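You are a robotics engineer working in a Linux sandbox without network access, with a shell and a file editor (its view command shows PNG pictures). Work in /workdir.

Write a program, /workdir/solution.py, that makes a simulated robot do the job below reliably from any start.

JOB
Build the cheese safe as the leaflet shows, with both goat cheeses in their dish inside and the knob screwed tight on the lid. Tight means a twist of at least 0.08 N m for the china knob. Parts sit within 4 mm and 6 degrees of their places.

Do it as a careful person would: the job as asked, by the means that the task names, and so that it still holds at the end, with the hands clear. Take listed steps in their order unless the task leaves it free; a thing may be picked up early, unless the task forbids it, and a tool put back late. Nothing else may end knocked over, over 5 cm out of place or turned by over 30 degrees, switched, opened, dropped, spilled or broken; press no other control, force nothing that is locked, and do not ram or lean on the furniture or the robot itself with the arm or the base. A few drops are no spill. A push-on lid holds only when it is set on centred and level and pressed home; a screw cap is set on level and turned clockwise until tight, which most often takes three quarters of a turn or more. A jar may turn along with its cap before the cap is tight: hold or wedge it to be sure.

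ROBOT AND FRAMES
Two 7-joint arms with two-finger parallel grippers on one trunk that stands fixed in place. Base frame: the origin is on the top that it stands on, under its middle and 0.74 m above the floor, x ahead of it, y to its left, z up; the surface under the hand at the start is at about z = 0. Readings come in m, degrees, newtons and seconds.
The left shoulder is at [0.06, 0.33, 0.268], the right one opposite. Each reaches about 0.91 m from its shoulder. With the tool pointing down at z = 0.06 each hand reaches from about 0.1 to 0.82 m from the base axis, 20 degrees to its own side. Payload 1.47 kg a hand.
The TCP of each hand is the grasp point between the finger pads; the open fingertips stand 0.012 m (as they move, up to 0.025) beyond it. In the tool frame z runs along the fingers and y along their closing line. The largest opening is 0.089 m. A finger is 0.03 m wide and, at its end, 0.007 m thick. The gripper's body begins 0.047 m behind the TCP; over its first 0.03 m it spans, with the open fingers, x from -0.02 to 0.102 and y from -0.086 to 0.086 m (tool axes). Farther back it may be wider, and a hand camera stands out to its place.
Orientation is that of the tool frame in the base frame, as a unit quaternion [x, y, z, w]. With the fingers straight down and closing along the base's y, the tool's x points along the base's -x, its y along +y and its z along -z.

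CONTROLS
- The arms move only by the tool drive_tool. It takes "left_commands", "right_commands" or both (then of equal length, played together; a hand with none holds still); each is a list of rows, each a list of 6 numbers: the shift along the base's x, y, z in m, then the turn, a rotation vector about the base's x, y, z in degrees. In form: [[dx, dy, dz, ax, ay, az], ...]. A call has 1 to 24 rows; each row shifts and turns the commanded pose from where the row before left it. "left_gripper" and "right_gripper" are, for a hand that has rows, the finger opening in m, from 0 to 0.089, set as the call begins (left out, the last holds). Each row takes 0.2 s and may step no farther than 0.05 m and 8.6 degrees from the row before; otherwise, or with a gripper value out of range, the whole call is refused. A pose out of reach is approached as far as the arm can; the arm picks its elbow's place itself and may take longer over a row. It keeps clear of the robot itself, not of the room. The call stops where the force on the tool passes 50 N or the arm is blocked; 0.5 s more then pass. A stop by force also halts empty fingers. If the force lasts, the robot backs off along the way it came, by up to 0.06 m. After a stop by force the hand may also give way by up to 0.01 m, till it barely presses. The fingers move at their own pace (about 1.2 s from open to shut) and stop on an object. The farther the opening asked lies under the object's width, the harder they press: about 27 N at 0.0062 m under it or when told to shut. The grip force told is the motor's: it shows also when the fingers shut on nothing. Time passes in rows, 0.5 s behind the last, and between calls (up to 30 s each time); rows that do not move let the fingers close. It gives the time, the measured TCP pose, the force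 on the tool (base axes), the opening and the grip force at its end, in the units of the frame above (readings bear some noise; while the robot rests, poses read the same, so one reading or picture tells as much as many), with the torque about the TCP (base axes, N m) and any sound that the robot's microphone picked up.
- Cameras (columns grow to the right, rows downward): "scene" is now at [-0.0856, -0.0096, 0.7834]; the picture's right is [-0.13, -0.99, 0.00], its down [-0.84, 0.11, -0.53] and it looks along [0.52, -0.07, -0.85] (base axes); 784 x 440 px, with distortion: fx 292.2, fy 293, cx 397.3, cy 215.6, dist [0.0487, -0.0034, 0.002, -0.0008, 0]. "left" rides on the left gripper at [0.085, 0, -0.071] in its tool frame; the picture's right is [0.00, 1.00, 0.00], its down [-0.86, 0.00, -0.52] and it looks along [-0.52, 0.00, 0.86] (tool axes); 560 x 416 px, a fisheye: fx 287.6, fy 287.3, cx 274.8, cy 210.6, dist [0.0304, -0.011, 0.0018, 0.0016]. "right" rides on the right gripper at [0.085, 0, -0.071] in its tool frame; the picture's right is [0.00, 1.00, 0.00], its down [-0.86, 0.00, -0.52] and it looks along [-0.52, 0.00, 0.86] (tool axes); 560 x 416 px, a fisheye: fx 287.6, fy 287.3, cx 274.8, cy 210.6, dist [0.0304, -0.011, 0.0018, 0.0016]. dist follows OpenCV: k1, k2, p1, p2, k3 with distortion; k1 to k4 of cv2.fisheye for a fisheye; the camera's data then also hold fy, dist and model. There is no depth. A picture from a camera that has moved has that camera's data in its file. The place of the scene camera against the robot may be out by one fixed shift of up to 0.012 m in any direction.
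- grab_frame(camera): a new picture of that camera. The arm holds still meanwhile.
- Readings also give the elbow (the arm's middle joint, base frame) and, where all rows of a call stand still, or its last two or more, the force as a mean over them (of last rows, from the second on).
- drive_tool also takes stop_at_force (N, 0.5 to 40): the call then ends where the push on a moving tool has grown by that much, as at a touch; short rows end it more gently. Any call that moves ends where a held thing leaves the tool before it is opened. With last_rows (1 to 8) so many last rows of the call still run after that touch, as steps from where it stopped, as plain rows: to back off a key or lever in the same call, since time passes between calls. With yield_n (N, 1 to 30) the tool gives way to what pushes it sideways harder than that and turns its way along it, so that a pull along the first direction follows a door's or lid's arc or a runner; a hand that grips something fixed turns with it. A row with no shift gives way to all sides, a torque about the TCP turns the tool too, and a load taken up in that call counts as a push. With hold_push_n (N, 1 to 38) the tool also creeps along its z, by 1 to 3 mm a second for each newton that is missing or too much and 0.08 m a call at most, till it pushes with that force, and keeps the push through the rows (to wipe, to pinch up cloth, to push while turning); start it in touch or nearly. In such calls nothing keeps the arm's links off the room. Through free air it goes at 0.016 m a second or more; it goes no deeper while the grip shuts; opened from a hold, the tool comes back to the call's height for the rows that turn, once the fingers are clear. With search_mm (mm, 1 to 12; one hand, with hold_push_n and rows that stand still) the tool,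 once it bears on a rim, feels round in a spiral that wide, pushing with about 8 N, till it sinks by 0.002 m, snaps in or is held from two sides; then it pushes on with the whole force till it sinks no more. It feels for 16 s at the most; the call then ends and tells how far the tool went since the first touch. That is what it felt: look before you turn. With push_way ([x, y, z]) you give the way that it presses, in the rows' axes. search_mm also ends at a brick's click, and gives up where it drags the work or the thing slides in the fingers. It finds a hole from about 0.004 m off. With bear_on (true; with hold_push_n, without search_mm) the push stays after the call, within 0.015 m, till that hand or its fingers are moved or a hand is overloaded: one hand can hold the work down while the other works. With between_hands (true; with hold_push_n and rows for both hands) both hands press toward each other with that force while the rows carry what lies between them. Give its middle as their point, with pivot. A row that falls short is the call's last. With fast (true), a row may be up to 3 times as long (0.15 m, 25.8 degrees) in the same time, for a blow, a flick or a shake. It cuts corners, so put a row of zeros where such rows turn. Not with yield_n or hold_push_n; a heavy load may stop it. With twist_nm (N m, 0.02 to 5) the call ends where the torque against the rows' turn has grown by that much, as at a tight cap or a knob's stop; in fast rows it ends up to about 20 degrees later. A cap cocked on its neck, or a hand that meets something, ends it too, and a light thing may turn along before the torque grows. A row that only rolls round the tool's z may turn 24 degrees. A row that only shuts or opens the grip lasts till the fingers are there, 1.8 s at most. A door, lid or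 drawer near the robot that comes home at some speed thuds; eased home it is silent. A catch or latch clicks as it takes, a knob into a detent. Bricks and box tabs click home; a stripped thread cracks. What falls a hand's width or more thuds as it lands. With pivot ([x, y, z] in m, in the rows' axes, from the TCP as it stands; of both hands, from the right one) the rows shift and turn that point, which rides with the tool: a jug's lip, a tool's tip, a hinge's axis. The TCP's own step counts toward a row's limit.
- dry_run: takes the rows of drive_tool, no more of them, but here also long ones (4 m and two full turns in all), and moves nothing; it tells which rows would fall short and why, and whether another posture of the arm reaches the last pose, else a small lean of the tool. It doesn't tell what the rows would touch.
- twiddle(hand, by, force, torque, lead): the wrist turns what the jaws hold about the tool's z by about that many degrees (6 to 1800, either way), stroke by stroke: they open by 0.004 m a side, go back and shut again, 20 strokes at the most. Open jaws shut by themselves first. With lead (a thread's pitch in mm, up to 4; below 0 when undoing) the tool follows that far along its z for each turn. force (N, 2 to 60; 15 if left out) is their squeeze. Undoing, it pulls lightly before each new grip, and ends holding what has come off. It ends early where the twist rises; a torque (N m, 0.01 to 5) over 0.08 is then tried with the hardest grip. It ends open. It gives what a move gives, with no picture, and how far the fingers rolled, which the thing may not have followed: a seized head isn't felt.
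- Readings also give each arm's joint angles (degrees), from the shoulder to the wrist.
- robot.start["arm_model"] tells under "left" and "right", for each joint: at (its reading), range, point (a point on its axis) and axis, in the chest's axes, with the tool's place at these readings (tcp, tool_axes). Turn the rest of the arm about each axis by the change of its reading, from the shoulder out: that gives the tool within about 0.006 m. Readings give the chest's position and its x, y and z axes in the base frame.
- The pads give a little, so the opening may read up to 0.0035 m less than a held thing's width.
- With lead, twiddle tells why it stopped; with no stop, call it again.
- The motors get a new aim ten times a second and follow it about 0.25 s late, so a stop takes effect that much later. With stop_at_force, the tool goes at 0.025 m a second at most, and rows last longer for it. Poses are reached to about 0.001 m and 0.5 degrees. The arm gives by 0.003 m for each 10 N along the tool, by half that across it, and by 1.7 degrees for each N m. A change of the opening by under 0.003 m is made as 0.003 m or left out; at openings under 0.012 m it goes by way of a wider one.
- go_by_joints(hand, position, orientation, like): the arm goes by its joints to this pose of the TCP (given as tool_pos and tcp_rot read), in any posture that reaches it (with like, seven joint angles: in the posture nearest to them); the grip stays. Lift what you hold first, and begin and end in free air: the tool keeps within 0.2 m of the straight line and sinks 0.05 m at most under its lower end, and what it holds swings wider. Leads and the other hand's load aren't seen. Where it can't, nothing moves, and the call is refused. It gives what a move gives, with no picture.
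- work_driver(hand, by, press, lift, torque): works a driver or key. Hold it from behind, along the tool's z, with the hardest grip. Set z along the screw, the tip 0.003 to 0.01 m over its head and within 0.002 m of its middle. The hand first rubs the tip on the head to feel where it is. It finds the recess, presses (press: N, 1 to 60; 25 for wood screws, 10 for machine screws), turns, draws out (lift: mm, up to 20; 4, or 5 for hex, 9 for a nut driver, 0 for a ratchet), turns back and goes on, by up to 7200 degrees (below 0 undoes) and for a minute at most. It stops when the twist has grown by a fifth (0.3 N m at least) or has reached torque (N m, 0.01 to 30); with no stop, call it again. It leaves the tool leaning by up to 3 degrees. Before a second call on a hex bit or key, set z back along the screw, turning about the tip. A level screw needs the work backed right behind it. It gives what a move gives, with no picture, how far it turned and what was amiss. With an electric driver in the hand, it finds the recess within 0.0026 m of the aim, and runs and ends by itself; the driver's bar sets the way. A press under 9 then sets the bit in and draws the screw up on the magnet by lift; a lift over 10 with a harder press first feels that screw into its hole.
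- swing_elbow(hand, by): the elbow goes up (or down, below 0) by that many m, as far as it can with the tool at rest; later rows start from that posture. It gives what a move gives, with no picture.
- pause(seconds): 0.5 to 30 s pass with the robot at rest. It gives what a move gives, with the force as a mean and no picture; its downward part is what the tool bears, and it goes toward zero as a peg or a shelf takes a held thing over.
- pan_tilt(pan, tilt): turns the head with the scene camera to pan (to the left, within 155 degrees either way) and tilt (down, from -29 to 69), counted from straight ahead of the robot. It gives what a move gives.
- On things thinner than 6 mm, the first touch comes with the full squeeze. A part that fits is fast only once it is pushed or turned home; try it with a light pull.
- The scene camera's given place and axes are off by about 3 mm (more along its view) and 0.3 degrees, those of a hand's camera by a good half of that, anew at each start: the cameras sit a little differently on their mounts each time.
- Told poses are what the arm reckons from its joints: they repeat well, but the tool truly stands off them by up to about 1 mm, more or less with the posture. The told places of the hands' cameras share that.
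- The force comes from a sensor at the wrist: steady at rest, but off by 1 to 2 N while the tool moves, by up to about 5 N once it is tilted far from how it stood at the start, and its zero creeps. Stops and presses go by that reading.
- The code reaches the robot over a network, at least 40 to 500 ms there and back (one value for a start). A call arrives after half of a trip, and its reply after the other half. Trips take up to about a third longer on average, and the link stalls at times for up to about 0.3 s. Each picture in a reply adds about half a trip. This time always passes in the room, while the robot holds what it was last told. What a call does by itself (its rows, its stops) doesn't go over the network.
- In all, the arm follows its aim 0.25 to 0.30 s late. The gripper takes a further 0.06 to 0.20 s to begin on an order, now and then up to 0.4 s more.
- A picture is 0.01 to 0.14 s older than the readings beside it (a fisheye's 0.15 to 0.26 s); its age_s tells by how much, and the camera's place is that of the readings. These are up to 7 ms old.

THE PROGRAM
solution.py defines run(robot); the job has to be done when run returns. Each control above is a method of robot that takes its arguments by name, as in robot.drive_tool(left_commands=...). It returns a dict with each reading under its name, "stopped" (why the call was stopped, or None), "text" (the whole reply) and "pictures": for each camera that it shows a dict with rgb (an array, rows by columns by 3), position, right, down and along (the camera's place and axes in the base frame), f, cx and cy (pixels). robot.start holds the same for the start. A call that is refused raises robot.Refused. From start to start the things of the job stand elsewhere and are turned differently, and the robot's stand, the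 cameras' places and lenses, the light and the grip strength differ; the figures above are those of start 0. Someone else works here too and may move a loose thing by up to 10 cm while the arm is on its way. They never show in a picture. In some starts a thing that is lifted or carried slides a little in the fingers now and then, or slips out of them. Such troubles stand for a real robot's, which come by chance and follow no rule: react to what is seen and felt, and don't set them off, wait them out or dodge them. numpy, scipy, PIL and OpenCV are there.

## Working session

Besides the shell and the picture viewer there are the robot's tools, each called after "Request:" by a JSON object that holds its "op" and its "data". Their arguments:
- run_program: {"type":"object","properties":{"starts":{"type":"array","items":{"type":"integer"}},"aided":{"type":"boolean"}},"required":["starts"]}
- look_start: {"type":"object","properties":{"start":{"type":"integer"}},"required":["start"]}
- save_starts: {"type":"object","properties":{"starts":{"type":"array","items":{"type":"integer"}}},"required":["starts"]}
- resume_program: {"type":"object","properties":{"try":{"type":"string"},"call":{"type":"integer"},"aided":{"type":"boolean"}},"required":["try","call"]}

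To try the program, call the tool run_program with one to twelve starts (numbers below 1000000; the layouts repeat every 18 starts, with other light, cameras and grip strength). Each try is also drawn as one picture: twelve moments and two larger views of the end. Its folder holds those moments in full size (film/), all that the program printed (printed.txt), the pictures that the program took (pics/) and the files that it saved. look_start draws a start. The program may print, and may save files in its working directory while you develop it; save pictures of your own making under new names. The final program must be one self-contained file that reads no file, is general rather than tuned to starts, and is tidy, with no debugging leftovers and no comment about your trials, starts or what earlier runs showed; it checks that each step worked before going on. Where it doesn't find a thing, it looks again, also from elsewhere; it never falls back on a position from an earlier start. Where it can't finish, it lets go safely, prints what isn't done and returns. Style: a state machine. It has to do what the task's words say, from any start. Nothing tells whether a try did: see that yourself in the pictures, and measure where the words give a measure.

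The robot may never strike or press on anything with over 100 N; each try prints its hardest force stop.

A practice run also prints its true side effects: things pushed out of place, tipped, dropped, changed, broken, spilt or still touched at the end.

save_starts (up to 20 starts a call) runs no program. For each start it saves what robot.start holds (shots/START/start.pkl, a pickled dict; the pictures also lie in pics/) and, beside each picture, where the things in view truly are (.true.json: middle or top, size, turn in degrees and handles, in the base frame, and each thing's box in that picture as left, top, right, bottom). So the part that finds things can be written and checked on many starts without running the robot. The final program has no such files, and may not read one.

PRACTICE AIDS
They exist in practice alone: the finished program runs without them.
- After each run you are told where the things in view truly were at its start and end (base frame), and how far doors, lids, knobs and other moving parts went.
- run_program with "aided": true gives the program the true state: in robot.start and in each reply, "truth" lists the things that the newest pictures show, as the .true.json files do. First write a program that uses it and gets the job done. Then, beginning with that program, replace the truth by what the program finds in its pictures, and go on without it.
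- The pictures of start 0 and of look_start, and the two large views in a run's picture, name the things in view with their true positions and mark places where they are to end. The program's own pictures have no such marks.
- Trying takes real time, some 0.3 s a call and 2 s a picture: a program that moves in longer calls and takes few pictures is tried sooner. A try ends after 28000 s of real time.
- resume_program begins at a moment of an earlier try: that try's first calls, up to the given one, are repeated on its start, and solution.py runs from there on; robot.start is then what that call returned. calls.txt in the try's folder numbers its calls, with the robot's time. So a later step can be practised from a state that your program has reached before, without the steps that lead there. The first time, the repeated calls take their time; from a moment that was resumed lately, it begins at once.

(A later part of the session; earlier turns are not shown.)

Request:
{"op": "run_program", "data": {"starts": [55,56,57,58,59,60]}}

```text
start 55: the program ran to its end; ended at 2059 s after 1057 calls; force stops 0; side effects: none; picture: runs/025_start55/film.png
truly, at the start (base frame, m): cheese safe base middle [0.359, -0.045, 0.013], turned -8.0 degrees; grooved post middle [0.225, 0.335, 0.068], turned -88.0 degrees; grooved post middle [0.227, 0.275, 0.068], turned 2.0 degrees; grooved post middle [0.229, 0.215, 0.068], turned -88.0 degrees; grooved post middle [0.231, 0.155, 0.068], turned 2.0 degrees; long gauze panel middle [0.456, 0.308, 0.057], turned -88.0 degrees; long gauze panel middle [0.356, 0.305, 0.057], turned -88.0 degrees; short gauze panel middle [0.41, 0.177, 0.057], turned -88.0 degrees; short gauze panel middle [0.305, 0.173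, 0.057], turned -88.0 degrees; blue stoneware dish middle [0.239, -0.226, 0.018], turned -23.0 degrees; goat cheese middle [0.256, -0.382, 0.027], turned -73.0 degrees; goat cheese middle [0.164, -0.382, 0.021], turned -14.0 degrees; cheese safe lid middle [0.418, -0.31, 0.036], turned -90.0 degrees; china knob middle [0.074, -0.163, 0.016], turned 126.0 degrees; panel board middle [0.343, 0.249, 0.015], turned -88.0 degrees; lid board middle [0.34, -0.31, 0.011], turned -90.0 degrees
truly, at the end (base frame, m): cheese safe base middle [0.352, -0.039, 0.013], turned -8.0 degrees; grooved post middle [0.419, -0.103, 0.064], turned 82.0 degrees; grooved post middle [0.27, -0.083, 0.083], turned -8.0 degrees; grooved post middle [0.434, 0.006, 0.064], turned 173.0 degrees; grooved post middle [0.285, 0.025, 0.064], turned -98.0 degrees; long gauze panel middle [0.346, -0.094, 0.073], turned -7.0 degrees; long gauze panel middle [0.358, 0.015, 0.073], turned -7.0 degrees; short gauze panel middle [0.41, 0.177, 0.057], turned -88.0 degrees; short gauze panel middle [0.305, 0.173, 0.057], turned -88.0 degrees; blue stoneware dish middle [0.353, -0.04, 0.029], turned -8.0 degrees; goat cheese middle [0.327, -0.036, 0.047], turned -20.0 degrees; goat cheese middle [0.382, -0.044, 0.047], turned 71.0 degrees; cheese safe lid middle [0.418, -0.31, 0.036], turned -90.0 degrees; china knob middle [0.074, -0.163, 0.016], turned 126.0 degrees
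t=300 The cheese is set down.
t=433 RELEASE: the post does not sit in its place
t=678 RELEASE: the post does not sit in its place
t=972 ALIGN: the post is not where it was
t=1006 The long panel is set down.
t=1145 RELEASE: the post is not where it was
t=1274 ALIGN: the post touched something on its way
t=1292 The post is set down.
t=1295 APPROACH: the post is not where it was
t=1413 CHOOSE: neither hand can get at the next part
t=1477 CHOOSE: neither hand can get at the next part
t=1546 CHOOSE: neither hand can get at the next part
t=1620 CHOOSE: neither hand can get at the next part
t=1686 CHOOSE: neither hand can get at the next part
t=1755 CHOOSE: neither hand can get at the next part
t=1828 CHOOSE: neither hand can get at the next part
t=1894 CHOOSE: neither hand can get at the next part
t=1964 CHOOSE: neither hand can get at the next part
t=2036 CHOOSE: neither hand can get at the next part
t=2059 Not done: post not in place, post not in place, short panel not in place, short panel not

start 56: the program ran to its end; ended at 2233 s after 1044 calls; force stops 0; side effects: none; picture: runs/025_start56/film.png
truly, at the start (base frame, m): cheese safe base middle [0.391, 0.002, 0.013], turned 0.0 degrees; grooved post middle [0.275, 0.39, 0.068], turned -90.0 degrees; grooved post middle [0.275, 0.33, 0.068], turned 0.0 degrees; grooved post middle [0.275, 0.27, 0.068], turned -90.0 degrees; grooved post middle [0.275, 0.21, 0.068], turned 0.0 degrees; long gauze panel middle [0.505, 0.355, 0.057], turned -90.0 degrees; long gauze panel middle [0.405, 0.355, 0.057], turned -90.0 degrees; short gauze panel middle [0.455, 0.225, 0.057], turned -90.0 degrees; short gauze panel middle [0.35, 0.225, 0.057], turned -90.0 degrees; blue stoneware dish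 middle [0.332, -0.198, 0.018], turned -90.0 degrees; goat cheese middle [0.346, -0.303, 0.027], turned 127.0 degrees; goat cheese middle [0.242, -0.38, 0.027], turned 88.0 degrees; cheese safe lid middle [0.468, -0.26, 0.036], turned -90.0 degrees; china knob middle [0.133, -0.191, 0.016], turned 114.0 degrees; lid board middle [0.39, -0.26, 0.011], turned -90.0 degrees; cheese safe leaflet middle [0.674, -0.316, 0.133], turned -87.0 degrees
truly, at the end (base frame, m): cheese safe base middle [0.383, 0.003, 0.013], turned 0.0 degrees; grooved post middle [0.459, -0.052, 0.064], turned 90.0 degrees; grooved post middle [0.308, -0.052, 0.064], turned 0.0 degrees; grooved post middle [0.459, 0.058, 0.064], turned -180.0 degrees; grooved post middle [0.308, 0.058, 0.064], turned -90.0 degrees; long gauze panel middle [0.384, -0.053, 0.073], turned -180.0 degrees; long gauze panel middle [0.384, 0.058, 0.073], turned 180.0 degrees; short gauze panel middle [0.456, 0.225, 0.057], turned -90.0 degrees; short gauze panel middle [0.308, 0.002, 0.073], turned -90.0 degrees; blue stoneware dish middle [0.384, 0.002, 0.029], turned -180.0 degrees; goat cheese middle [0.359, 0.002, 0.047], turned -172.0 degrees; goat cheese middle [0.413, 0.002, 0.047], turned 118.0 degrees; cheese safe lid middle [0.468, -0.26, 0.036], turned -90.0 degrees; china knob middle [0.133, -0.191, 0.016], turned 114.0 degrees
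t=464 RELEASE: the post does not sit in its place
t=576 RELEASE: the post does not sit in its place
t=914 RELEASE: the post is not where it was
t=973 CHOOSE: neither hand can get at the next part
t=1040 CHOOSE: neither hand can get at the next part
t=1109 CHOOSE: neither hand can get at the next part
t=1176 CHOOSE: neither hand can get at the next part
t=1242 CHOOSE: neither hand can get at the next part
t=1312 CHOOSE: neither hand can get at the next part
t=1416 APPROACH: the hand touched something on its way to the post
t=1487 APPROACH: the hand touched something on its way to the post
t=1648 APPROACH: the hand touched something on its way to the post
t=1827 APPROACH: the hand touched something on its way to the post
t=1985 APPROACH: the hand touched something on its way to the post
t=2144 APPROACH: the hand touched something on its way to the post
t=2215 APPROACH: the hand touched something on its way to the post
t=2233 Not done: post not in place, post not in place, short panel not in place, short panel not

start 57: the program ran to its end; ended at 3616 s after 1867 calls; force stops 0; side effects: none; picture: runs/025_start57/film.png
truly, at the start (base frame, m): cheese safe base middle [0.379, 0.034, 0.013], turned 35.0 degrees; grooved post middle [0.275, 0.44, 0.068], turned -90.0 degrees; grooved post middle [0.275, 0.38, 0.068], turned 0.0 degrees; grooved post middle [0.275, 0.32, 0.068], turned -90.0 degrees; grooved post middle [0.275, 0.26, 0.068], turned 0.0 degrees; long gauze panel middle [0.505, 0.405, 0.057], turned -90.0 degrees; long gauze panel middle [0.405, 0.405, 0.057], turned -90.0 degrees; short gauze panel middle [0.455, 0.275, 0.057], turned -90.0 degrees; short gauze panel middle [0.35, 0.275, 0.057], turned -90.0 degrees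; blue stoneware dish middle [0.321, -0.147, 0.018], turned -14.0 degrees; goat cheese middle [0.302, -0.242, 0.027], turned 63.0 degrees; goat cheese middle [0.171, -0.267, 0.017], turned 36.0 degrees; cheese safe lid middle [0.47, -0.245, 0.036], turned -92.0 degrees; china knob middle [0.171, -0.083, 0.016], turned -132.0 degrees; lid board middle [0.392, -0.242, 0.011], turned -92.0 degrees; small red t-shirt middle [0.661, 0.079, 0.032], its own corners (two of the hem, then the upper outer ends) [[0.576, 0.064, 0.002], [0.653, 0.083, 0.001], [0.709, -0.019, 0.001], [0.604, 0.153, 0.001]], the middle of its top edge [0.751, 0.051, 0.002], 21% lying open
truly, at the end (base frame, m): cheese safe base middle [0.376, 0.035, 0.013], turned 34.0 degrees; grooved post middle [0.408, 0.122, 0.064], turned -146.0 degrees; grooved post middle [0.137, 0.098, 0.01], turned -179.0 degrees; grooved post middle [0.469, 0.031, 0.064], turned 124.0 degrees; grooved post middle [0.283, 0.038, 0.064], turned -56.0 degrees; long gauze panel middle [0.408, -0.015, 0.073], turned -143.0 degrees; long gauze panel middle [0.346, 0.081, 0.073], turned -146.0 degrees; short gauze panel middle [0.455, 0.275, 0.057], turned -90.0 degrees; short gauze panel middle [0.31, -0.009, 0.073], turned -61.0 degrees; blue stoneware dish middle [0.377, 0.034, 0.029], turned 34.0 degrees; goat cheese middle [0.356, 0.019, 0.047], turned 67.0 degrees; goat cheese middle [0.401, 0.049, 0.047], turned -168.0 degrees; cheese safe lid middle [0.47, -0.245, 0.036], turned -92.0 degrees; china knob middle [0.171, -0.083, 0.016], turned -132.0 degrees; panel board middle [0.39, 0.35, 0.015], turned -90.0 degrees; lid board middle [0.392, -0.242, 0.011], turned -92.0 degrees
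t=272 GRASP: stopped in row 6 (right hand): the held thing left the tool; the commanded pose is 
t=488 RELEASE: the post does not sit in its place
t=614 RELEASE: the post does not sit in its place
t=734 RELEASE: the post does not sit in its place
t=857 RELEASE: the post does not sit in its place
t=992 RELEASE: the post does not sit in its place
t=1538 RELEASE: the post is not where it was
t=1600 CHOOSE: neither hand can get at the next part
t=1864 The post is set down.
t=1944 The post is set down.
t=1992 The post is set down.
t=2024 CARRY: stopped in row 4 (left hand): the held thing left the tool; the commanded pose is n
t=2113 APPROACH: the post is not where it was
t=2252 The post is set down.
t=2304 The post is set down.
t=2354 The post is set down.
t=2404 The post is set down.
t=2453 The post is set down.
t=2504 The post is set down.
t=2542 INSERT: stopped in row 1 (left hand): the held thing left the tool; the commanded pose is 
t=2658 GRASP: the fingers did not shut on the post
t=2800 The post is set down.
t=2862 The post is set down.
t=2911 The post is set down.
t=2958 The post is set down.
t=3006 The post is set down.
t=3054 The post is set down.
t=3102 The post is set down.
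t=3150 The post is set down.
t=3198 The post is set down.
t=3244 The post is set down.
t=3293 The post is set down.
t=3341 The post is set down.
t=3388 The post is set down.
t=3413 CARRY: stopped in row 5 (right hand): the held thing left the tool; the commanded pose is 
t=3522 CARRY: stopped in row 11 (left hand): the held thing left the tool; the commanded pose is 
t=3616 TIME CAP

start 58: the program ran to its end; ended at 1082 s after 522 calls; force stops 0; side effects: none; picture: runs/025_start58/film.png
truly, at the start (base frame, m): cheese safe base middle [0.278, -0.078, 0.013], turned -158.0 degrees; grooved post middle [0.175, 0.29, 0.068], turned -90.0 degrees; grooved post middle [0.175, 0.23, 0.068], turned 0.0 degrees; grooved post middle [0.175, 0.17, 0.068], turned -90.0 degrees; grooved post middle [0.175, 0.11, 0.068], turned 0.0 degrees; long gauze panel middle [0.405, 0.255, 0.057], turned -90.0 degrees; long gauze panel middle [0.305, 0.255, 0.057], turned -90.0 degrees; short gauze panel middle [0.355, 0.125, 0.057], turned -90.0 degrees; short gauze panel middle [0.25, 0.125, 0.057], turned -90.0 degrees; blue stoneware dish middle [0.194, -0.263, 0.018], turned 158.0 degrees; goat cheese middle [0.236, -0.386, 0.027], turned 46.0 degrees; cheese safe lid middle [0.368, -0.36, 0.036], turned -90.0 degrees; china knob middle [0.083, -0.21, 0.016], turned 2.0 degrees; cheese safe leaflet middle [0.571, -0.45, 0.133], turned -91.0 degrees; small red t-shirt middle [0.561, -0.071, 0.032], its own corners (two of the hem, then the upper outer ends) [[0.476, -0.085, 0.002], [0.553, -0.067, 0.001], [0.609, -0.169, 0.001], [0.504, 0.003, 0.001]], the middle of its top edge [0.651, -0.098, 0.002], 21% lying open; panel board middle [0.29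, 0.2, 0.015], turned -90.0 degrees
truly, at the end (base frame, m): cheese safe base middle [0.278, -0.079, 0.013], turned -158.0 degrees; grooved post middle [0.223, 0.287, 0.068], turned -85.0 degrees; grooved post middle [0.328, 0.0, 0.064], turned -158.0 degrees; grooved post middle [0.188, -0.055, 0.064], turned -68.0 degrees; grooved post middle [0.229, -0.157, 0.064], turned 22.0 degrees; long gauze panel middle [0.405, 0.255, 0.057], turned -90.0 degrees; long gauze panel middle [0.305, 0.255, 0.057], turned -90.0 degrees; short gauze panel middle [0.355, 0.125, 0.057], turned -90.0 degrees; short gauze panel middle [0.25, 0.125, 0.057], turned -90.0 degrees; blue stoneware dish middle [0.278, -0.078, 0.029], turned 22.0 degrees; goat cheese middle [0.252, -0.091, 0.047], turned 131.0 degrees; goat cheese middle [0.307, -0.067, 0.047], turned -168.0 degrees; cheese safe lid middle [0.368, -0.36, 0.036], turned -90.0 degrees; china knob middle [0.083, -0.21, 0.016], turned 2.0 degrees; panel board middle [0.29, 0.2, 0.015], turned -90.0 degrees
t=260 APPROACH: the cheese is not where it was
t=472 RELEASE: the post does not sit in its place
t=735 APPROACH: the post is not where it was
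t=788 CHOOSE: neither hand can get at the next part
t=872 CHOOSE: neither hand can get at the next part
t=971 APPROACH: the post is not where it was
t=1055 CARRY: the left hand did not get where it was sent
t=1058 CARRY: the left hand did not get where it was sent
t=1074 SURVEY: the left hand did not get where it was sent
t=1075 SURVEY: the left hand did not get where it was sent
t=1076 SURVEY: the left hand did not get where it was sent
t=1077 SURVEY: the left hand did not get where it was sent
t=1078 SURVEY: the left hand did not get where it was sent
t=1079 SURVEY: the left hand did not get where it was sent
t=1080 SURVEY: the left hand did not get where it was sent
t=1081 SURVEY: the left hand did not get where it was sent
t=1082 FINISH: the left hand did not get where it was sent
t=1082 Not done: post not in place, long panel not in place, long panel not in place, short panel

start 59: the program ran to its end; ended at 2484 s after 853 calls; force stops 0; side effects: none; picture: runs/025_start59/film.png
truly, at the start (base frame, m): cheese safe base middle [0.363, 0.03, 0.013], turned -89.0 degrees; grooved post middle [0.273, 0.397, 0.068], turned -90.0 degrees; grooved post middle [0.273, 0.337, 0.068], turned 0.0 degrees; grooved post middle [0.274, 0.277, 0.068], turned -90.0 degrees; grooved post middle [0.274, 0.217, 0.068], turned 0.0 degrees; long gauze panel middle [0.503, 0.363, 0.057], turned -90.0 degrees; long gauze panel middle [0.403, 0.363, 0.057], turned -90.0 degrees; short gauze panel middle [0.454, 0.233, 0.057], turned -90.0 degrees; short gauze panel middle [0.349, 0.232, 0.057], turned -90.0 degrees; blue stoneware dish middle [0.325, -0.154, 0.018], turned 101.0 degrees; goat cheese middle [0.38, -0.402, 0.023], turned 63.0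 degrees; goat cheese middle [0.281, -0.327, 0.027], turned -12.0 degrees; cheese safe lid middle [0.468, -0.26, 0.036], turned -90.0 degrees; china knob middle [0.15, -0.265, 0.016], turned 177.0 degrees; lid board middle [0.39, -0.26, 0.011], turned -90.0 degrees; panel board middle [0.388, 0.308, 0.015], turned -90.0 degrees
truly, at the end (base frame, m): cheese safe base middle [0.323, 0.037, 0.013], turned -91.0 degrees; grooved post middle [0.273, 0.397, 0.068], turned -90.0 degrees; grooved post middle [0.273, 0.337, 0.068], turned 0.0 degrees; grooved post middle [0.274, 0.277, 0.068], turned -90.0 degrees; grooved post middle [0.323, 0.152, 0.03], turned 89.0 degrees; long gauze panel middle [0.503, 0.363, 0.057], turned -90.0 degrees; long gauze panel middle [0.403, 0.363, 0.057], turned -90.0 degrees; short gauze panel middle [0.454, 0.233, 0.057], turned -90.0 degrees; short gauze panel middle [0.349, 0.232, 0.057], turned -90.0 degrees; blue stoneware dish middle [0.322, 0.037, 0.029], turned 89.0 degrees; goat cheese middle [0.326, 0.063, 0.047], turned 131.0 degrees; goat cheese middle [0.321, 0.007, 0.047], turned 44.0 degrees; cheese safe lid middle [0.468, -0.26, 0.036], turned -90.0 degrees; china knob middle [0.15, -0.265, 0.016], turned 177.0 degrees
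t=371 RELEASE: the post does not sit in its place
t=453 ALIGN: the post touched something on its way
t=456 ALIGN: the post touched something on its way
t=643 APPROACH: the dish is not where it was
t=811 APPROACH: the dish is not where it was
t=948 CHOOSE: a cheese is not in sight
t=1110 CHOOSE: a cheese is not in sight
t=1275 CHOOSE: neither hand can get at the next part
t=1441 CHOOSE: neither hand can get at the next part
t=1603 CHOOSE: neither hand can get at the next part
t=1766 CHOOSE: neither hand can get at the next part
t=1929 CHOOSE: neither hand can get at the next part
t=2090 CHOOSE: neither hand can get at the next part
t=2254 CHOOSE: neither hand can get at the next part
t=2384 APPROACH: the cheese is not where it was
t=2438 CHOOSE: neither hand can get at the next part
t=2484 Not done: cheese not in place, cheese not in place, post not in place, post not in place,

start 60: the program ran to its end; ended at 2346 s after 1464 calls; force stops 0; side effects: none; picture: runs/025_start60/film.png
truly, at the start (base frame, m): cheese safe base middle [0.246, -0.068, 0.013], turned -85.0 degrees; grooved post middle [0.227, 0.291, 0.068], turned -90.0 degrees; grooved post middle [0.227, 0.231, 0.068], turned 0.0 degrees; grooved post middle [0.228, 0.171, 0.068], turned -90.0 degrees; grooved post middle [0.228, 0.111, 0.068], turned 0.0 degrees; long gauze panel middle [0.457, 0.256, 0.057], turned -90.0 degrees; long gauze panel middle [0.357, 0.256, 0.057], turned -90.0 degrees; short gauze panel middle [0.408, 0.126, 0.057], turned -90.0 degrees; short gauze panel middle [0.303, 0.126, 0.057], turned -90.0 degrees; blue stoneware dish middle [0.299, -0.299, 0.018], turned -88.0 degrees; goat cheese middle [0.306, -0.481, 0.027], turned -60.0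 degrees; goat cheese middle [0.151, -0.457, 0.017], turned -69.0 degrees; cheese safe lid middle [0.437, -0.357, 0.036], turned -88.0 degrees; china knob middle [0.209, -0.273, 0.026], turned -126.0 degrees; cheese safe leaflet middle [0.63, -0.465, 0.133], turned -90.0 degrees; lid board middle [0.359, -0.359, 0.011], turned -88.0 degrees
truly, at the end (base frame, m): cheese safe base middle [0.244, -0.071, 0.013], turned -85.0 degrees; grooved post middle [0.305, -0.141, 0.064], turned 95.0 degrees; grooved post middle [0.196, -0.151, 0.064], turned 5.0 degrees; grooved post middle [0.293, 0.008, 0.064], turned -175.0 degrees; grooved post middle [0.184, -0.001, 0.064], turned -85.0 degrees; long gauze panel middle [0.299, -0.067, 0.073], turned -85.0 degrees; long gauze panel middle [0.189, -0.075, 0.073], turned -85.0 degrees; short gauze panel middle [0.409, 0.127, 0.057], turned -89.0 degrees; short gauze panel middle [0.25, -0.147, 0.073], turned -175.0 degrees; blue stoneware dish middle [0.244, -0.071, 0.029], turned -86.0 degrees; goat cheese middle [0.247, -0.099, 0.047], turned 50.0 degrees; goat cheese middle [0.242, -0.044, 0.047], turned 55.0 degrees; cheese safe lid middle [0.437, -0.357, 0.036], turned -88.0 degrees; china knob middle [0.209, -0.273, 0.026], turned -126.0 degrees
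t=430 RELEASE: the post does not sit in its place
t=563 RELEASE: the post does not sit in its place
t=710 RELEASE: the post does not sit in its place
t=878 RELEASE: the post does not sit in its place
t=994 RELEASE: the post does not sit in its place
t=1452 ALIGN: the post is not where it was
t=1489 The short panel is set down.
t=1518 ALIGN: the post is not where it was
t=1565 The short panel is set down.
t=1590 ALIGN: the post is not where it was
t=1627 The short panel is set down.
t=1654 ALIGN: the post is not where it was
t=1708 The short panel is set down.
t=1735 ALIGN: the post is not where it was
t=1778 The short panel is set down.
t=1806 ALIGN: the post is not where it was
t=1843 The short panel is set down.
t=1932 ALIGN: the post is not where it was
t=1990 The short panel is set down.
t=2018 ALIGN: the post is not where it was
t=2055 The short panel is set down.
t=2085 ALIGN: the post is not where it was
t=2121 The short panel is set down.
t=2150 ALIGN: the post is not where it was
t=2192 The short panel is set down.
t=2280 ALIGN: the post is not where it was
t=2334 The short panel is set down.
t=2346 Not done: short panel not in place, lid not in place, knob not in place, knob not screwed
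```

```bash
cd /workdir; grep -n "see post\|>>\|JOB" runs/025_start60/log.txt | cut -c1-170 | sed -n 1,110p
```

```text
2:JOB t=142 c48 right dish [ 299.2 -299.2   16.9] tilt 0 -> place 0 [246.7 -67.5  20.4] pick [241.2   7.3  37.5 264.1   0.    0. ] put [322.1  54.6  49.  220.9   0.    0.
14:>> t=194 c82 The dish is in place.
15:JOB t=194 c84 right cheese [ 306.  -481.    27.7] tilt 3 -> place 1 [248.  -96.8  30.3] pick [288.  -31.4  44.1 167.    1.5   2.7] put [299.5  51.1  63.7 193.8   0.   
27:>> t=256 c120 The cheese is in place.
28:JOB t=256 c122 right cheese [ 151.8 -457.4   17.8] tilt 0 -> place 2 [242.9 -41.1  30. ] pick [155.3 -54.2  38.4 174.2   0.  -15. ] put [340.2  57.6  67.6 187.1  -0.  
40:>> t=316 c157 The cheese is in place.
41:JOB t=332 c163 left post [227.9 110.7  67. ] tilt 0 -> place 5 [184.1   1.3   6.5] pick [276.1 -52.6 110.5 232.5   0.    0. ] put [351.3 -69.3 107.5 164.6   0.    0. ]
42:   see post #34 0.76 (0.58) [-0.2  0.1 -0.   0.   0.   0.6] tilt 0.0
43:   see post #35 0.78 (0.73) [ 0.3 -0.1  0.1  0.  -0.   0.1] tilt 0.0
44:   see post #36 0.63 (0.49) [-1.4 -0.   0.1  0.  -0.  -0.2] tilt 0.0
57:   see post #40 0.59 (0.57) [-0.3  4.7  0.   2.1  0.  -0.1] tilt 2.1
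58:>> t=430 c230 RELEASE: the post does not sit in its place
61:JOB t=494 c257 left post [183.9   3.9  63. ] tilt 2 -> place 5 [185.    2.    5.4] pick [350.4 -69.3 106.5 166.7  -0.2  -2.1] put [351.  -69.1 106.4 164.5   0.    0. ]
62:   see post #47 0.65 (0.62) [ 1.3  1.2  0.  -0.   0.  -2.1] tilt 2.1
63:   see post #48 0.59 (0.54) [-0.2  0.9  0.   0.   0.  -0. ] tilt 2.1
64:   see post #49 0.50 (0.50) [-0.1  0.6  0.2 -0.   0.  -0.2] tilt 2.1
74:   see post #53 0.66 (0.63) [-0.9  4.   0.1  1.8 -0.1 -0.3] tilt 1.8
75:>> t=563 c303 RELEASE: the post does not sit in its place
78:JOB t=630 c331 left post [227.6 171.1  66.8] tilt 0 -> place 4 [295.   12.3   5.5] pick [231.  -43.5 110.3 223.5   0.    0. ] put [395.1 -53.5 106.5 148.8   0.    0. ]
79:   see post #60 0.74 (0.65) [ 0.2 -0.2  0.   0.  -0.   1.1] tilt 0.0
80:   see post #61 0.65 (0.51) [-0.8 -0.2  0.1  0.  -0.   0. ] tilt 0.0
81:   see post #62 0.69 (0.58) [-0.3 -0.2  0.2  0.  -0.  -0.1] tilt 0.0
92:   see post #66 0.62 (0.59) [ 0.1  4.7  0.   2.1 -0.  -0.2] tilt 2.1
93:>> t=710 c386 RELEASE: the post does not sit in its place
96:JOB t=792 c418 right post [227.8 231.1  67.6] tilt 0 -> place 6 [ 199.4 -147.4    5.5] pick [585.7  73.3 111.1 196.8   0.    0. ] put [229.8  52.6 106.5 222.6   0.    
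97:   see post #73 0.65 (0.46) [-0.6 -1.6  0.1  0.   0.  -0.4] tilt 0.0
98:   see post #74 0.63 (0.52) [-0.1 -0.5  0.1  0.   0.  -0. ] tilt 0.0
99:   see post #75 0.60 (0.46) [ 0.  -1.1  0.1  0.   0.   0.1] tilt 0.0
109:   see post #79 0.69 (0.69) [ 0.7 -5.2  0.1 -1.7 -0.1 -0.2] tilt 1.7
110:>> t=878 c468 RELEASE: the post does not sit in its place
113:JOB t=928 c492 left post [227.2 291.   67.1] tilt 0 -> place 3 [ 309.  -137.4    5.4] pick [183.6 -12.2 116.  193.2   0.  -15. ] put [524.9 -63.2 111.9  68.5   0.  -1
114:   see post #86 0.76 (0.66) [ 0.2 -0.   0.   0.  -0.  -0.4] tilt 0.0
115:   see post #87 0.69 (0.56) [-1.1  0.  -0.1  0.   0.   0.1] tilt 0.0
116:   see post #88 0.65 (0.57) [-0.5 -0.3  0.1  0.   0.   0.2] tilt 0.0
125:   see post #92 0.64 (0.58) [ 4.1  0.3  0.   0.  -1.4 -0.2] tilt 1.4
126:>> t=994 c532 RELEASE: the post does not sit in its place
129:JOB t=1063 c560 left long panel [357.2 256.8  56.8] tilt 0 -> place 8 [191.5 -72.2  26. ] pick [306.1 -13.8 102.9 104.2   0.    0. ] put [423.2 -71.9 119.7 167.5  -0.
137:   see post #104 0.64 (0.46) [ 2.1  4.7  0.   1.3 -0.4 -1.5] tilt 1.4
138:   see post #104 0.82 (0.82) [ 2.2  0.1 -0.   0.1 -1.   0.3] tilt 0.4
143:   see post #105 0.76 (0.71) [-1.6  6.5  0.1  1.5  0.4  0.1] tilt 2.9
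144:   see post #105 0.83 (0.78) [-2.7 -1.8  0.  -1.   1.1 -0.3] tilt 1.1
146:>> t=1144 c610 The long panel is in place.
147:JOB t=1144 c612 left long panel [457.6 257.5  57.1] tilt 0 -> place 7 [302.3 -62.5  26. ] pick [404.2 -10.3 103.3 100.5   0.    0. ] put [461.3 -58.3 119.7 153.7  -0.
155:   see post #111 0.82 (0.79) [-0.1  0.5 -0.  -0.2  1.   3.1] tilt 0.4
156:   see post #111 0.57 (0.35) [0.2 9.  0.1 3.1 0.7 1.7] tilt 3.7
161:   see post #112 0.85 (0.85) [ 0.6  0.7  0.   0.1 -0.2  0.8] tilt 0.6
162:   see post #112 0.72 (0.70) [-1.5  1.6  0.9 -0.6  0.3  1.6] tilt 3.1
164:>> t=1225 c665 The long panel is in place.
165:JOB t=1240 c671 right short panel [302.7 126.3  56.9] tilt 0 -> place 9 [ 254.2 -142.2   26. ] pick [516.9  62.  103.  207.7   0.    0. ] put [270.2  44.  119.7 142. 
173:   see post #118 0.77 (0.70) [-2.6 -2.4  0.  -0.3  0.6  0.3] tilt 0.4
174:   see post #118 0.57 (0.56) [-7.4 -1.5  0.1  0.   2.7  1.7] tilt 3.5
180:   see post #119 0.65 (0.58) [-2.3 -2.7  0.   0.  -0.1 -0.9] tilt 0.4
181:   see post #119 0.65 (0.54) [-2.1 -2.6  0.  -0.2  0.2  1. ] tilt 3.7
187:   see post #120 0.66 (0.55) [-0.3 -0.9  0.   0.1 -0.   1.2] tilt 0.3
188:   see post #120 0.67 (0.66) [-0.1 -0.1  0.8  0.1  0.1 -0.6] tilt 3.8
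193:   see post #121 0.80 (0.75) [-1.   0.   0.1  0.3 -0.1 -0.7] tilt 0.2
194:   see post #121 0.66 (0.62) [-2.1  1.5  0.3  1.   0.  -1.4] tilt 3.7
196:>> t=1405 c775 The short panel is in place.
197:JOB t=1417 c780 left short panel [407.9 126.7  57.5] tilt 0 -> place 10 [239.5  17.4  26. ] pick [402.9 -30.3 103.6 120.    0.    0. ] put [360.5 -60.1 119.7 245.2   
205:   see post #127 0.31 (0.14) [-3.4  2.   0.3  1.8  3.4  0.6] tilt 6.3
206:   see post #127 0.20 (0.02) [ 3.1 -5.4 -0.1 -1.6 -0.3 -0.8] tilt 1.4
207:>> t=1452 c798 ALIGN: the post is not where it was
213:>> t=1489 c825 The short panel is set down.
214:JOB t=1489 c827 left short panel [408.1 127.3  57.4] tilt 0 -> place 10 [238.4  18.1  26. ] pick [402.8 -30.2 103.6 121.    0.    0. ] put [359.3 -60.2 119.7 246.1   
222:   see post #136 0.30 (0.16) [ 3.1 -1.1 -0.1 -0.4 -1.4 -0.2] tilt 5.2
223:   see post #136 0.19 (0.04) [ 3.7 -5.6 -0.1 -1.8 -0.3 -1. ] tilt 1.1
224:>> t=1518 c845 ALIGN: the post is not where it was
232:>> t=1565 c881 The short panel is set down.
233:JOB t=1565 c883 left short panel [408.8 127.9  57.4] tilt 0 -> place 10 [239.7  17.6  26. ] pick [403.1 -30.1 103.6 120.8   0.    0. ] put [360.4 -60.1 119.7 245.4   
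241:   see post #145 0.31 (0.17) [-1.   0.4  0.3  0.1  0.9 -1.8] tilt 5.8
242:   see post #145 0.24 (0.24) [-9.1 -0.1  0.2  2.   1.9 -0.6] tilt 5.5
243:>> t=1590 c899 ALIGN: the post is not where it was
249:>> t=1627 c926 The short panel is set down.
250:JOB t=1627 c928 left short panel [408.7 128.3  57.4] tilt 0 -> place 10 [239.4  17.8  26. ] pick [402.9 -30.  103.6 121.1   0.    0. ] put [360.1 -60.1 119.7 245.6   
258:   see post #154 0.27 (0.09) [-1.9 -0.2  0.4  0.6  1.1  0.1] tilt 7.0
259:>> t=1654 c945 ALIGN: the post is not where it was
268:>> t=1708 c987 The short panel is set down.
269:JOB t=1708 c989 left short panel [409.  127.6  57.4] tilt 0 -> place 10 [239.4  17.8  26. ] pick [403.5 -30.1 103.5 120.6   0.    0. ] put [360.1 -60.1 119.7 245.6   
277:   see post #163 0.26 (0.08) [-1.7  0.5  0.8  0.4  1.  -1.1] tilt 6.7
278:>> t=1735 c1006 ALIGN: the post is not where it was
285:>> t=1778 c1039 The short panel is set down.
286:JOB t=1778 c1041 left short panel [408.8 127.8  57.4] tilt 0 -> place 10 [239.4  17.8  26. ] pick [403.1 -30.1 103.6 121.    0.    0. ] put [360.1 -60.1 119.7 245.6  
294:   see post #172 0.25 (0.06) [-1.8  0.8  0.4  0.9  1.3 -0.5] tilt 7.3
295:>> t=1806 c1058 ALIGN: the post is not where it was
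301:>> t=1843 c1086 The short panel is set down.
302:JOB t=1843 c1088 left short panel [409.  127.1  57.5] tilt 0 -> place 10 [239.4  17.8  26. ] pick [403.7 -30.2 103.6 121.2   0.    0. ] put [360.1 -60.1 119.7 245.6  
310:   see post #181 0.33 (0.13) [-2.2 -0.3  0.3 -0.1  0.8  1. ] tilt 6.2
311:   see post #181 0.36 (0.26) [-3.7 -6.4 -0.  -2.1  0.8 -0.4] tilt 1.5
322:   see post #182 0.22 (0.12) [ 4.2  1.1  0.1  0.4 -2.5  0.9] tilt 5.2
323:>> t=1932 c1157 ALIGN: the post is not where it was
332:>> t=1990 c1202 The short panel is set down.
333:JOB t=1990 c1204 left short panel [408.9 127.3  57.5] tilt 0 -> place 10 [236.7  14.8  26. ] pick [403.5 -30.2 103.7 121.1   0.    0. ] put [361.3 -60.7 119.7 248.9  
341:   see post #191 0.47 (0.09) [ 2.8 -0.4  0.   1.3 -1.3 -0.9] tilt 6.5
342:>> t=2018 c1222 ALIGN: the post is not where it was
348:>> t=2055 c1249 The short panel is set down.
349:JOB t=2055 c1251 left short panel [409.1 127.8  57.5] tilt 0 -> place 10 [236.7  14.8  26. ] pick [403.4 -30.1 103.7 121.2   0.    0. ] put [361.3 -60.7 119.7 248.9  
357:   see post #200 0.23 (0.20) [ 8.2 -1.9 -0.3  0.  -4.  -1.2] tilt 4.5
358:>> t=2085 c1270 ALIGN: the post is not where it was
364:>> t=2121 c1297 The short panel is set down.
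365:JOB t=2121 c1299 left short panel [409.2 127.4  57.4] tilt 0 -> place 10 [236.7  14.8  26. ] pick [403.7 -30.1 103.5 121.2   0.    0. ] put [361.3 -60.7 119.7 248.9  
373:   see post #209 0.23 (0.05) [ 2.6 -2.  -0.2 -0.2 -1.1 -0.4] tilt 5.3
374:>> t=2150 c1317 ALIGN: the post is not where it was
381:>> t=2192 c1349 The short panel is set down.
382:JOB t=2192 c1351 left short panel [409.3 127.6  57.4] tilt 0 -> place 10 [236.7  14.8  26. ] pick [403.7 -30.1 103.6 121.3   0.    0. ] put [361.3 -60.7 119.7 248.9  
390:   see post #218 0.31 (0.15) [ 0.7  0.2  0.2  0.8 -0.3 -0.2] tilt 6.6
391:   see post #218 0.43 (0.25) [ 0.4 -0.5  0.  -0.6  1.9  0.1] tilt 3.2
402:   see post #219 0.48 (0.10) [ 0.3 -1.3  0.1  0.5  0.5 -1.8] tilt 7.3
403:>> t=2280 c1419 ALIGN: the post is not where it was
412:>> t=2334 c1461 The short panel is set down.
413:>> t=2346 c1464 Not done: short panel not in place, lid not in place, knob not in place, knob not screwed tight
```

```bash
cd /workdir && sed -n '/JOB t=.* post/,$p' runs/025_start59/log.txt | cut -c1-200 | sed -n 1,75p
```

```text
JOB t=303 c163 left post [274.3 217.2  68. ] tilt 0 -> place 5 [306.8 104.8   6.3] pick [242.1 -27.8 111.5 207.7   0.    0. ] put [334.1 -42.4 107.2 133.1   0.   -0. ]
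   see post #34 0.77 (0.55) [ 0.1 -0.4  0.  -0.  -0.  -0.7] tilt 0.0
   see post #35 0.65 (0.39) [-0.9 -0.   0.  -0.   0.   0.3] tilt 0.0
   see post #36 0.68 (0.50) [-0.4 -0.   0.1  0.  -0.   0.3] tilt 0.0
   grip 12.0 -> w 20.1 F 21.7
   load #37 0.72 [-1.4  0.6 -0.8 -0.3 -0.2  0.1] w 20.1 F 21.7
   load #38 0.54 [-0.2 -0.2  2.7  0.2 -0.   0. ] w 20.1 F 20.9
   load #39 0.46 [ 0.1  0.   0.5 -0.   0.3 -0. ] w 20.1 F 21.4
   see base #39 0.64 (0.59) [ 1.4 -0.6 -0.3  0.   0.  -0.1] tilt 0.0
   feel r0 touch [-0.  -1.2 17.1 -0.7  0.1  0. ] tool [-0.1  1.4] F [-2.5  0.5  5.8] lim 2.5 t 345.2
   feel r0 touch [-1.1 -0.6 17.9 -0.2  0.2  0. ] tool [-1.1  0.6] F [-2.5 -0.2  3.6] lim 2.9 t 350.1
   feel r0 free [-0.5 -1.1 13.5 -0.1 -0.1  0. ] tool [-0.5  1.1] F [-1.  -0.2 -0.2] lim 2.5 t 359.0
   feel r0 touch [-0.1 -1.2  0.3 -0.1  0.1  0. ] tool [-0.1  1.2] F [-1.2  0.7  5.3] lim 3.7 t 365.7
   see base #40 0.57 (0.55) [-0.1 -0.1 -0.2  0.   0.   0.1] tilt 0.0
   see post #40 0.65 (0.59) [-0.7  5.2  0.   2.4  0.3  0.1] tilt 2.4
>> t=371 c214 RELEASE: the post does not sit in its place
   grip 38.4 -> w 38.4 F 0.1
SURVEY t=428 c239 #46 base [363  30  14] t0; board [389 307   4] t0; board [ 389 -260    4] t0; lid [ 468 -259   37] t0; long  [405 362  57] t0; long  [505 362  57] t0; short [352 225  53] t2; short [
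JOB t=428 c241 left post [307.8 106.4  64.1] tilt 2 -> place 5 [307.5 104.5   6.9] pick [335.1 -42.3 107.6 220.7  -2.4  -0.3] put [334.9 -42.3 107.9 223.   -0.   -0. ]
   see post #47 0.33 (0.28) [ 0.2 -0.7 -0.  -0.  -0.  -2. ] tilt 2.4
   see post #48 0.25 (0.18) [-0.4 -0.3 -0.  -0.   0.   0.4] tilt 2.4
   see post #49 0.27 (0.20) [-1.2  0.3  0.  -0.  -0.   0.2] tilt 2.4
   grip 12.0 -> w 20.8 F 22.1
   load #50 0.07 [ 0. -0.  0.  0. -0.  0.] w 20.1 F 22.0
   load #51 0.09 [ 0. -0.  0. -0. -0.  0.] w 20.5 F 22.1
   ! 453.2 stopped in row 10 (left hand): the force on the tool changed by as much as  [] [307.7 104.7 167. ]
>> t=453 c257 ALIGN: the post touched something on its way
   load #52 0.08 [ 0. -0.  0.  0.  0. -0.] w 20.5 F 21.8
   ! 456.5 stopped in row 4 (left hand): the force on the tool changed by as much as w [] [306.4 103.4 180.2]
>> t=456 c261 ALIGN: the post touched something on its way
   ! 457.9 stopped in row 4 (left hand): the force on the tool changed by as much as w [] [305.8 104.2 175.6]
SURVEY t=608 c312 #64 board [390 307   4] t0; board [ 389 -260    4] t0; lid [ 468 -260   37] t0; long  [405 362  58] t0; long  [505 362  57] t0; short [352 227  54] t2; short [455 232  58] t0; post [
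JOB t=608 c314 left dish [322.6  35.7  34.1] tilt 0 -> place 0 [323.4  37.   21.7] pick [394.4 -48.3  54.7 136.8  -0.   -0. ] put [394.  -48.   50.3 136.9   0.    0. ]
   see dish #65 0.21 (0.14) [ 0.3  0.3 -0.2 -0.   0.  -0.8] tilt 0.0
>> t=643 c316 APPROACH: the dish is not where it was
SURVEY t=780 c365 #77 board [389 307   4] t0; board [ 389 -260    4] t0; lid [ 468 -259   36] t0; long  [405 362  58] t0; long  [505 362  57] t0; short [455 232  58] t0; post [275 338  68] t0; post [2
JOB t=780 c367 left dish [322.9  35.3  40.9] tilt 0 -> place 0 [323.4  37.   21.6] pick [394.9 -48.3  61.5 136.3   0.    0. ] put [394.  -48.   50.2 137.    0.    0. ]
   see dish #78 0.17 (0.12) [-0.   1.7 -0.   0.  -0.  -2.2] tilt 0.0
>> t=811 c369 APPROACH: the dish is not where it was
SURVEY t=948 c418 #90 board [389 307   4] t0; board [ 389 -260    4] t0; lid [ 468 -260   37] t0; long  [405 362  58] t0; long  [505 362  57] t0; short [455 232  58] t0; post [275 338  68] t0; post [2
>> t=948 c418 CHOOSE: a cheese is not in sight
SURVEY t=1110 c465 #102 board [389 307   4] t0; board [ 389 -260    4] t0; lid [ 468 -260   37] t0; long  [405 362  58] t0; long  [505 362  58] t0; short [454 232  58] t0; post [275 337  68] t0; post 
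>> t=1110 c465 CHOOSE: a cheese is not in sight
SURVEY t=1275 c512 #114 board [389 307   4] t0; board [ 389 -260    4] t0; lid [ 468 -260   37] t0; long  [405 362  58] t0; long  [505 362  58] t0; short [455 232  58] t0; post [275 338  68] t0; post 
>> t=1275 c512 CHOOSE: neither hand can get at the next part
SURVEY t=1441 c559 #126 board [389 307   4] t0; board [ 389 -260    5] t0; lid [ 468 -260   37] t0; long  [405 362  58] t0; long  [505 362  57] t0; short [455 232  58] t0; post [275 338  68] t0; post 
>> t=1441 c559 CHOOSE: neither hand can get at the next part
SURVEY t=1603 c606 #138 board [389 307   4] t0; board [ 389 -260    4] t0; lid [ 468 -260   36] t0; long  [405 362  58] t0; long  [505 362  57] t0; short [455 232  58] t0; post [275 338  68] t0; post 
>> t=1603 c606 CHOOSE: neither hand can get at the next part
SURVEY t=1766 c653 #150 board [389 307   4] t0; board [ 389 -260    5] t0; lid [ 468 -260   37] t0; long  [405 362  58] t0; long  [505 362  57] t0; short [455 232  58] t0; post [275 337  68] t0; post 
>> t=1766 c653 CHOOSE: neither hand can get at the next part
SURVEY t=1929 c700 #162 board [389 307   4] t0; board [ 389 -260    5] t0; lid [ 468 -260   37] t0; long  [405 362  58] t0; long  [505 362  58] t0; short [455 232  58] t0; post [275 337  68] t0; post 
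>> t=1929 c700 CHOOSE: neither hand can get at the next part
SURVEY t=2090 c747 #174 board [389 307   4] t0; board [ 389 -260    5] t0; lid [ 468 -260   37] t0; long  [405 362  58] t0; long  [505 362  58] t0; short [455 232  58] t0; post [275 337  68] t0; post 
>> t=2090 c747 CHOOSE: neither hand can get at the next part
SURVEY t=2254 c794 #186 board [389 307   4] t0; board [ 389 -260    4] t0; lid [ 468 -260   37] t0; long  [405 362  58] t0; long  [505 362  58] t0; short [455 232  58] t0; post [275 337  68] t0; post 
>> t=2254 c794 CHOOSE: neither hand can get at the next part
SURVEY t=2345 c818 #192 board [389 307   4] t0; board [ 389 -260    5] t0; lid [ 468 -260   37] t0; long  [404 362  58] t0; long  [505 362  58] t0; short [455 232  58] t0; post [275 337  68] t0; post 
JOB t=2345 c820 left cheese [298.1 359.3 142.4] tilt 105 -> place None [140. -70.   0.] pick [258.5   6.4 151.1 172.4  -0.  -45.4] put [398.  -77.4  32.8 137.4  -0.   60. ]
   see cheese #193 0.11 (0.06) [ 3.2 -0.2  1.6  0.1 -0.4  0.4] tilt 105.0
>> t=2384 c823 APPROACH: the cheese is not where it was
SURVEY t=2438 c848 #199 board [389 307   4] t0; board [ 389 -260    4] t0; lid [ 468 -260   37] t0; long  [405 362  58] t0; long  [505 362  57] t0; short [454 232  58] t0; post [275 337  68] t0; post 
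>> t=2438 c848 CHOOSE: neither hand can get at the next part
>> t=2484 c853 Not done: cheese not in place, cheese not in place, post not in place, post not in place, post not in place, post not in place, long panel not in place, long panel not in place, short p
```

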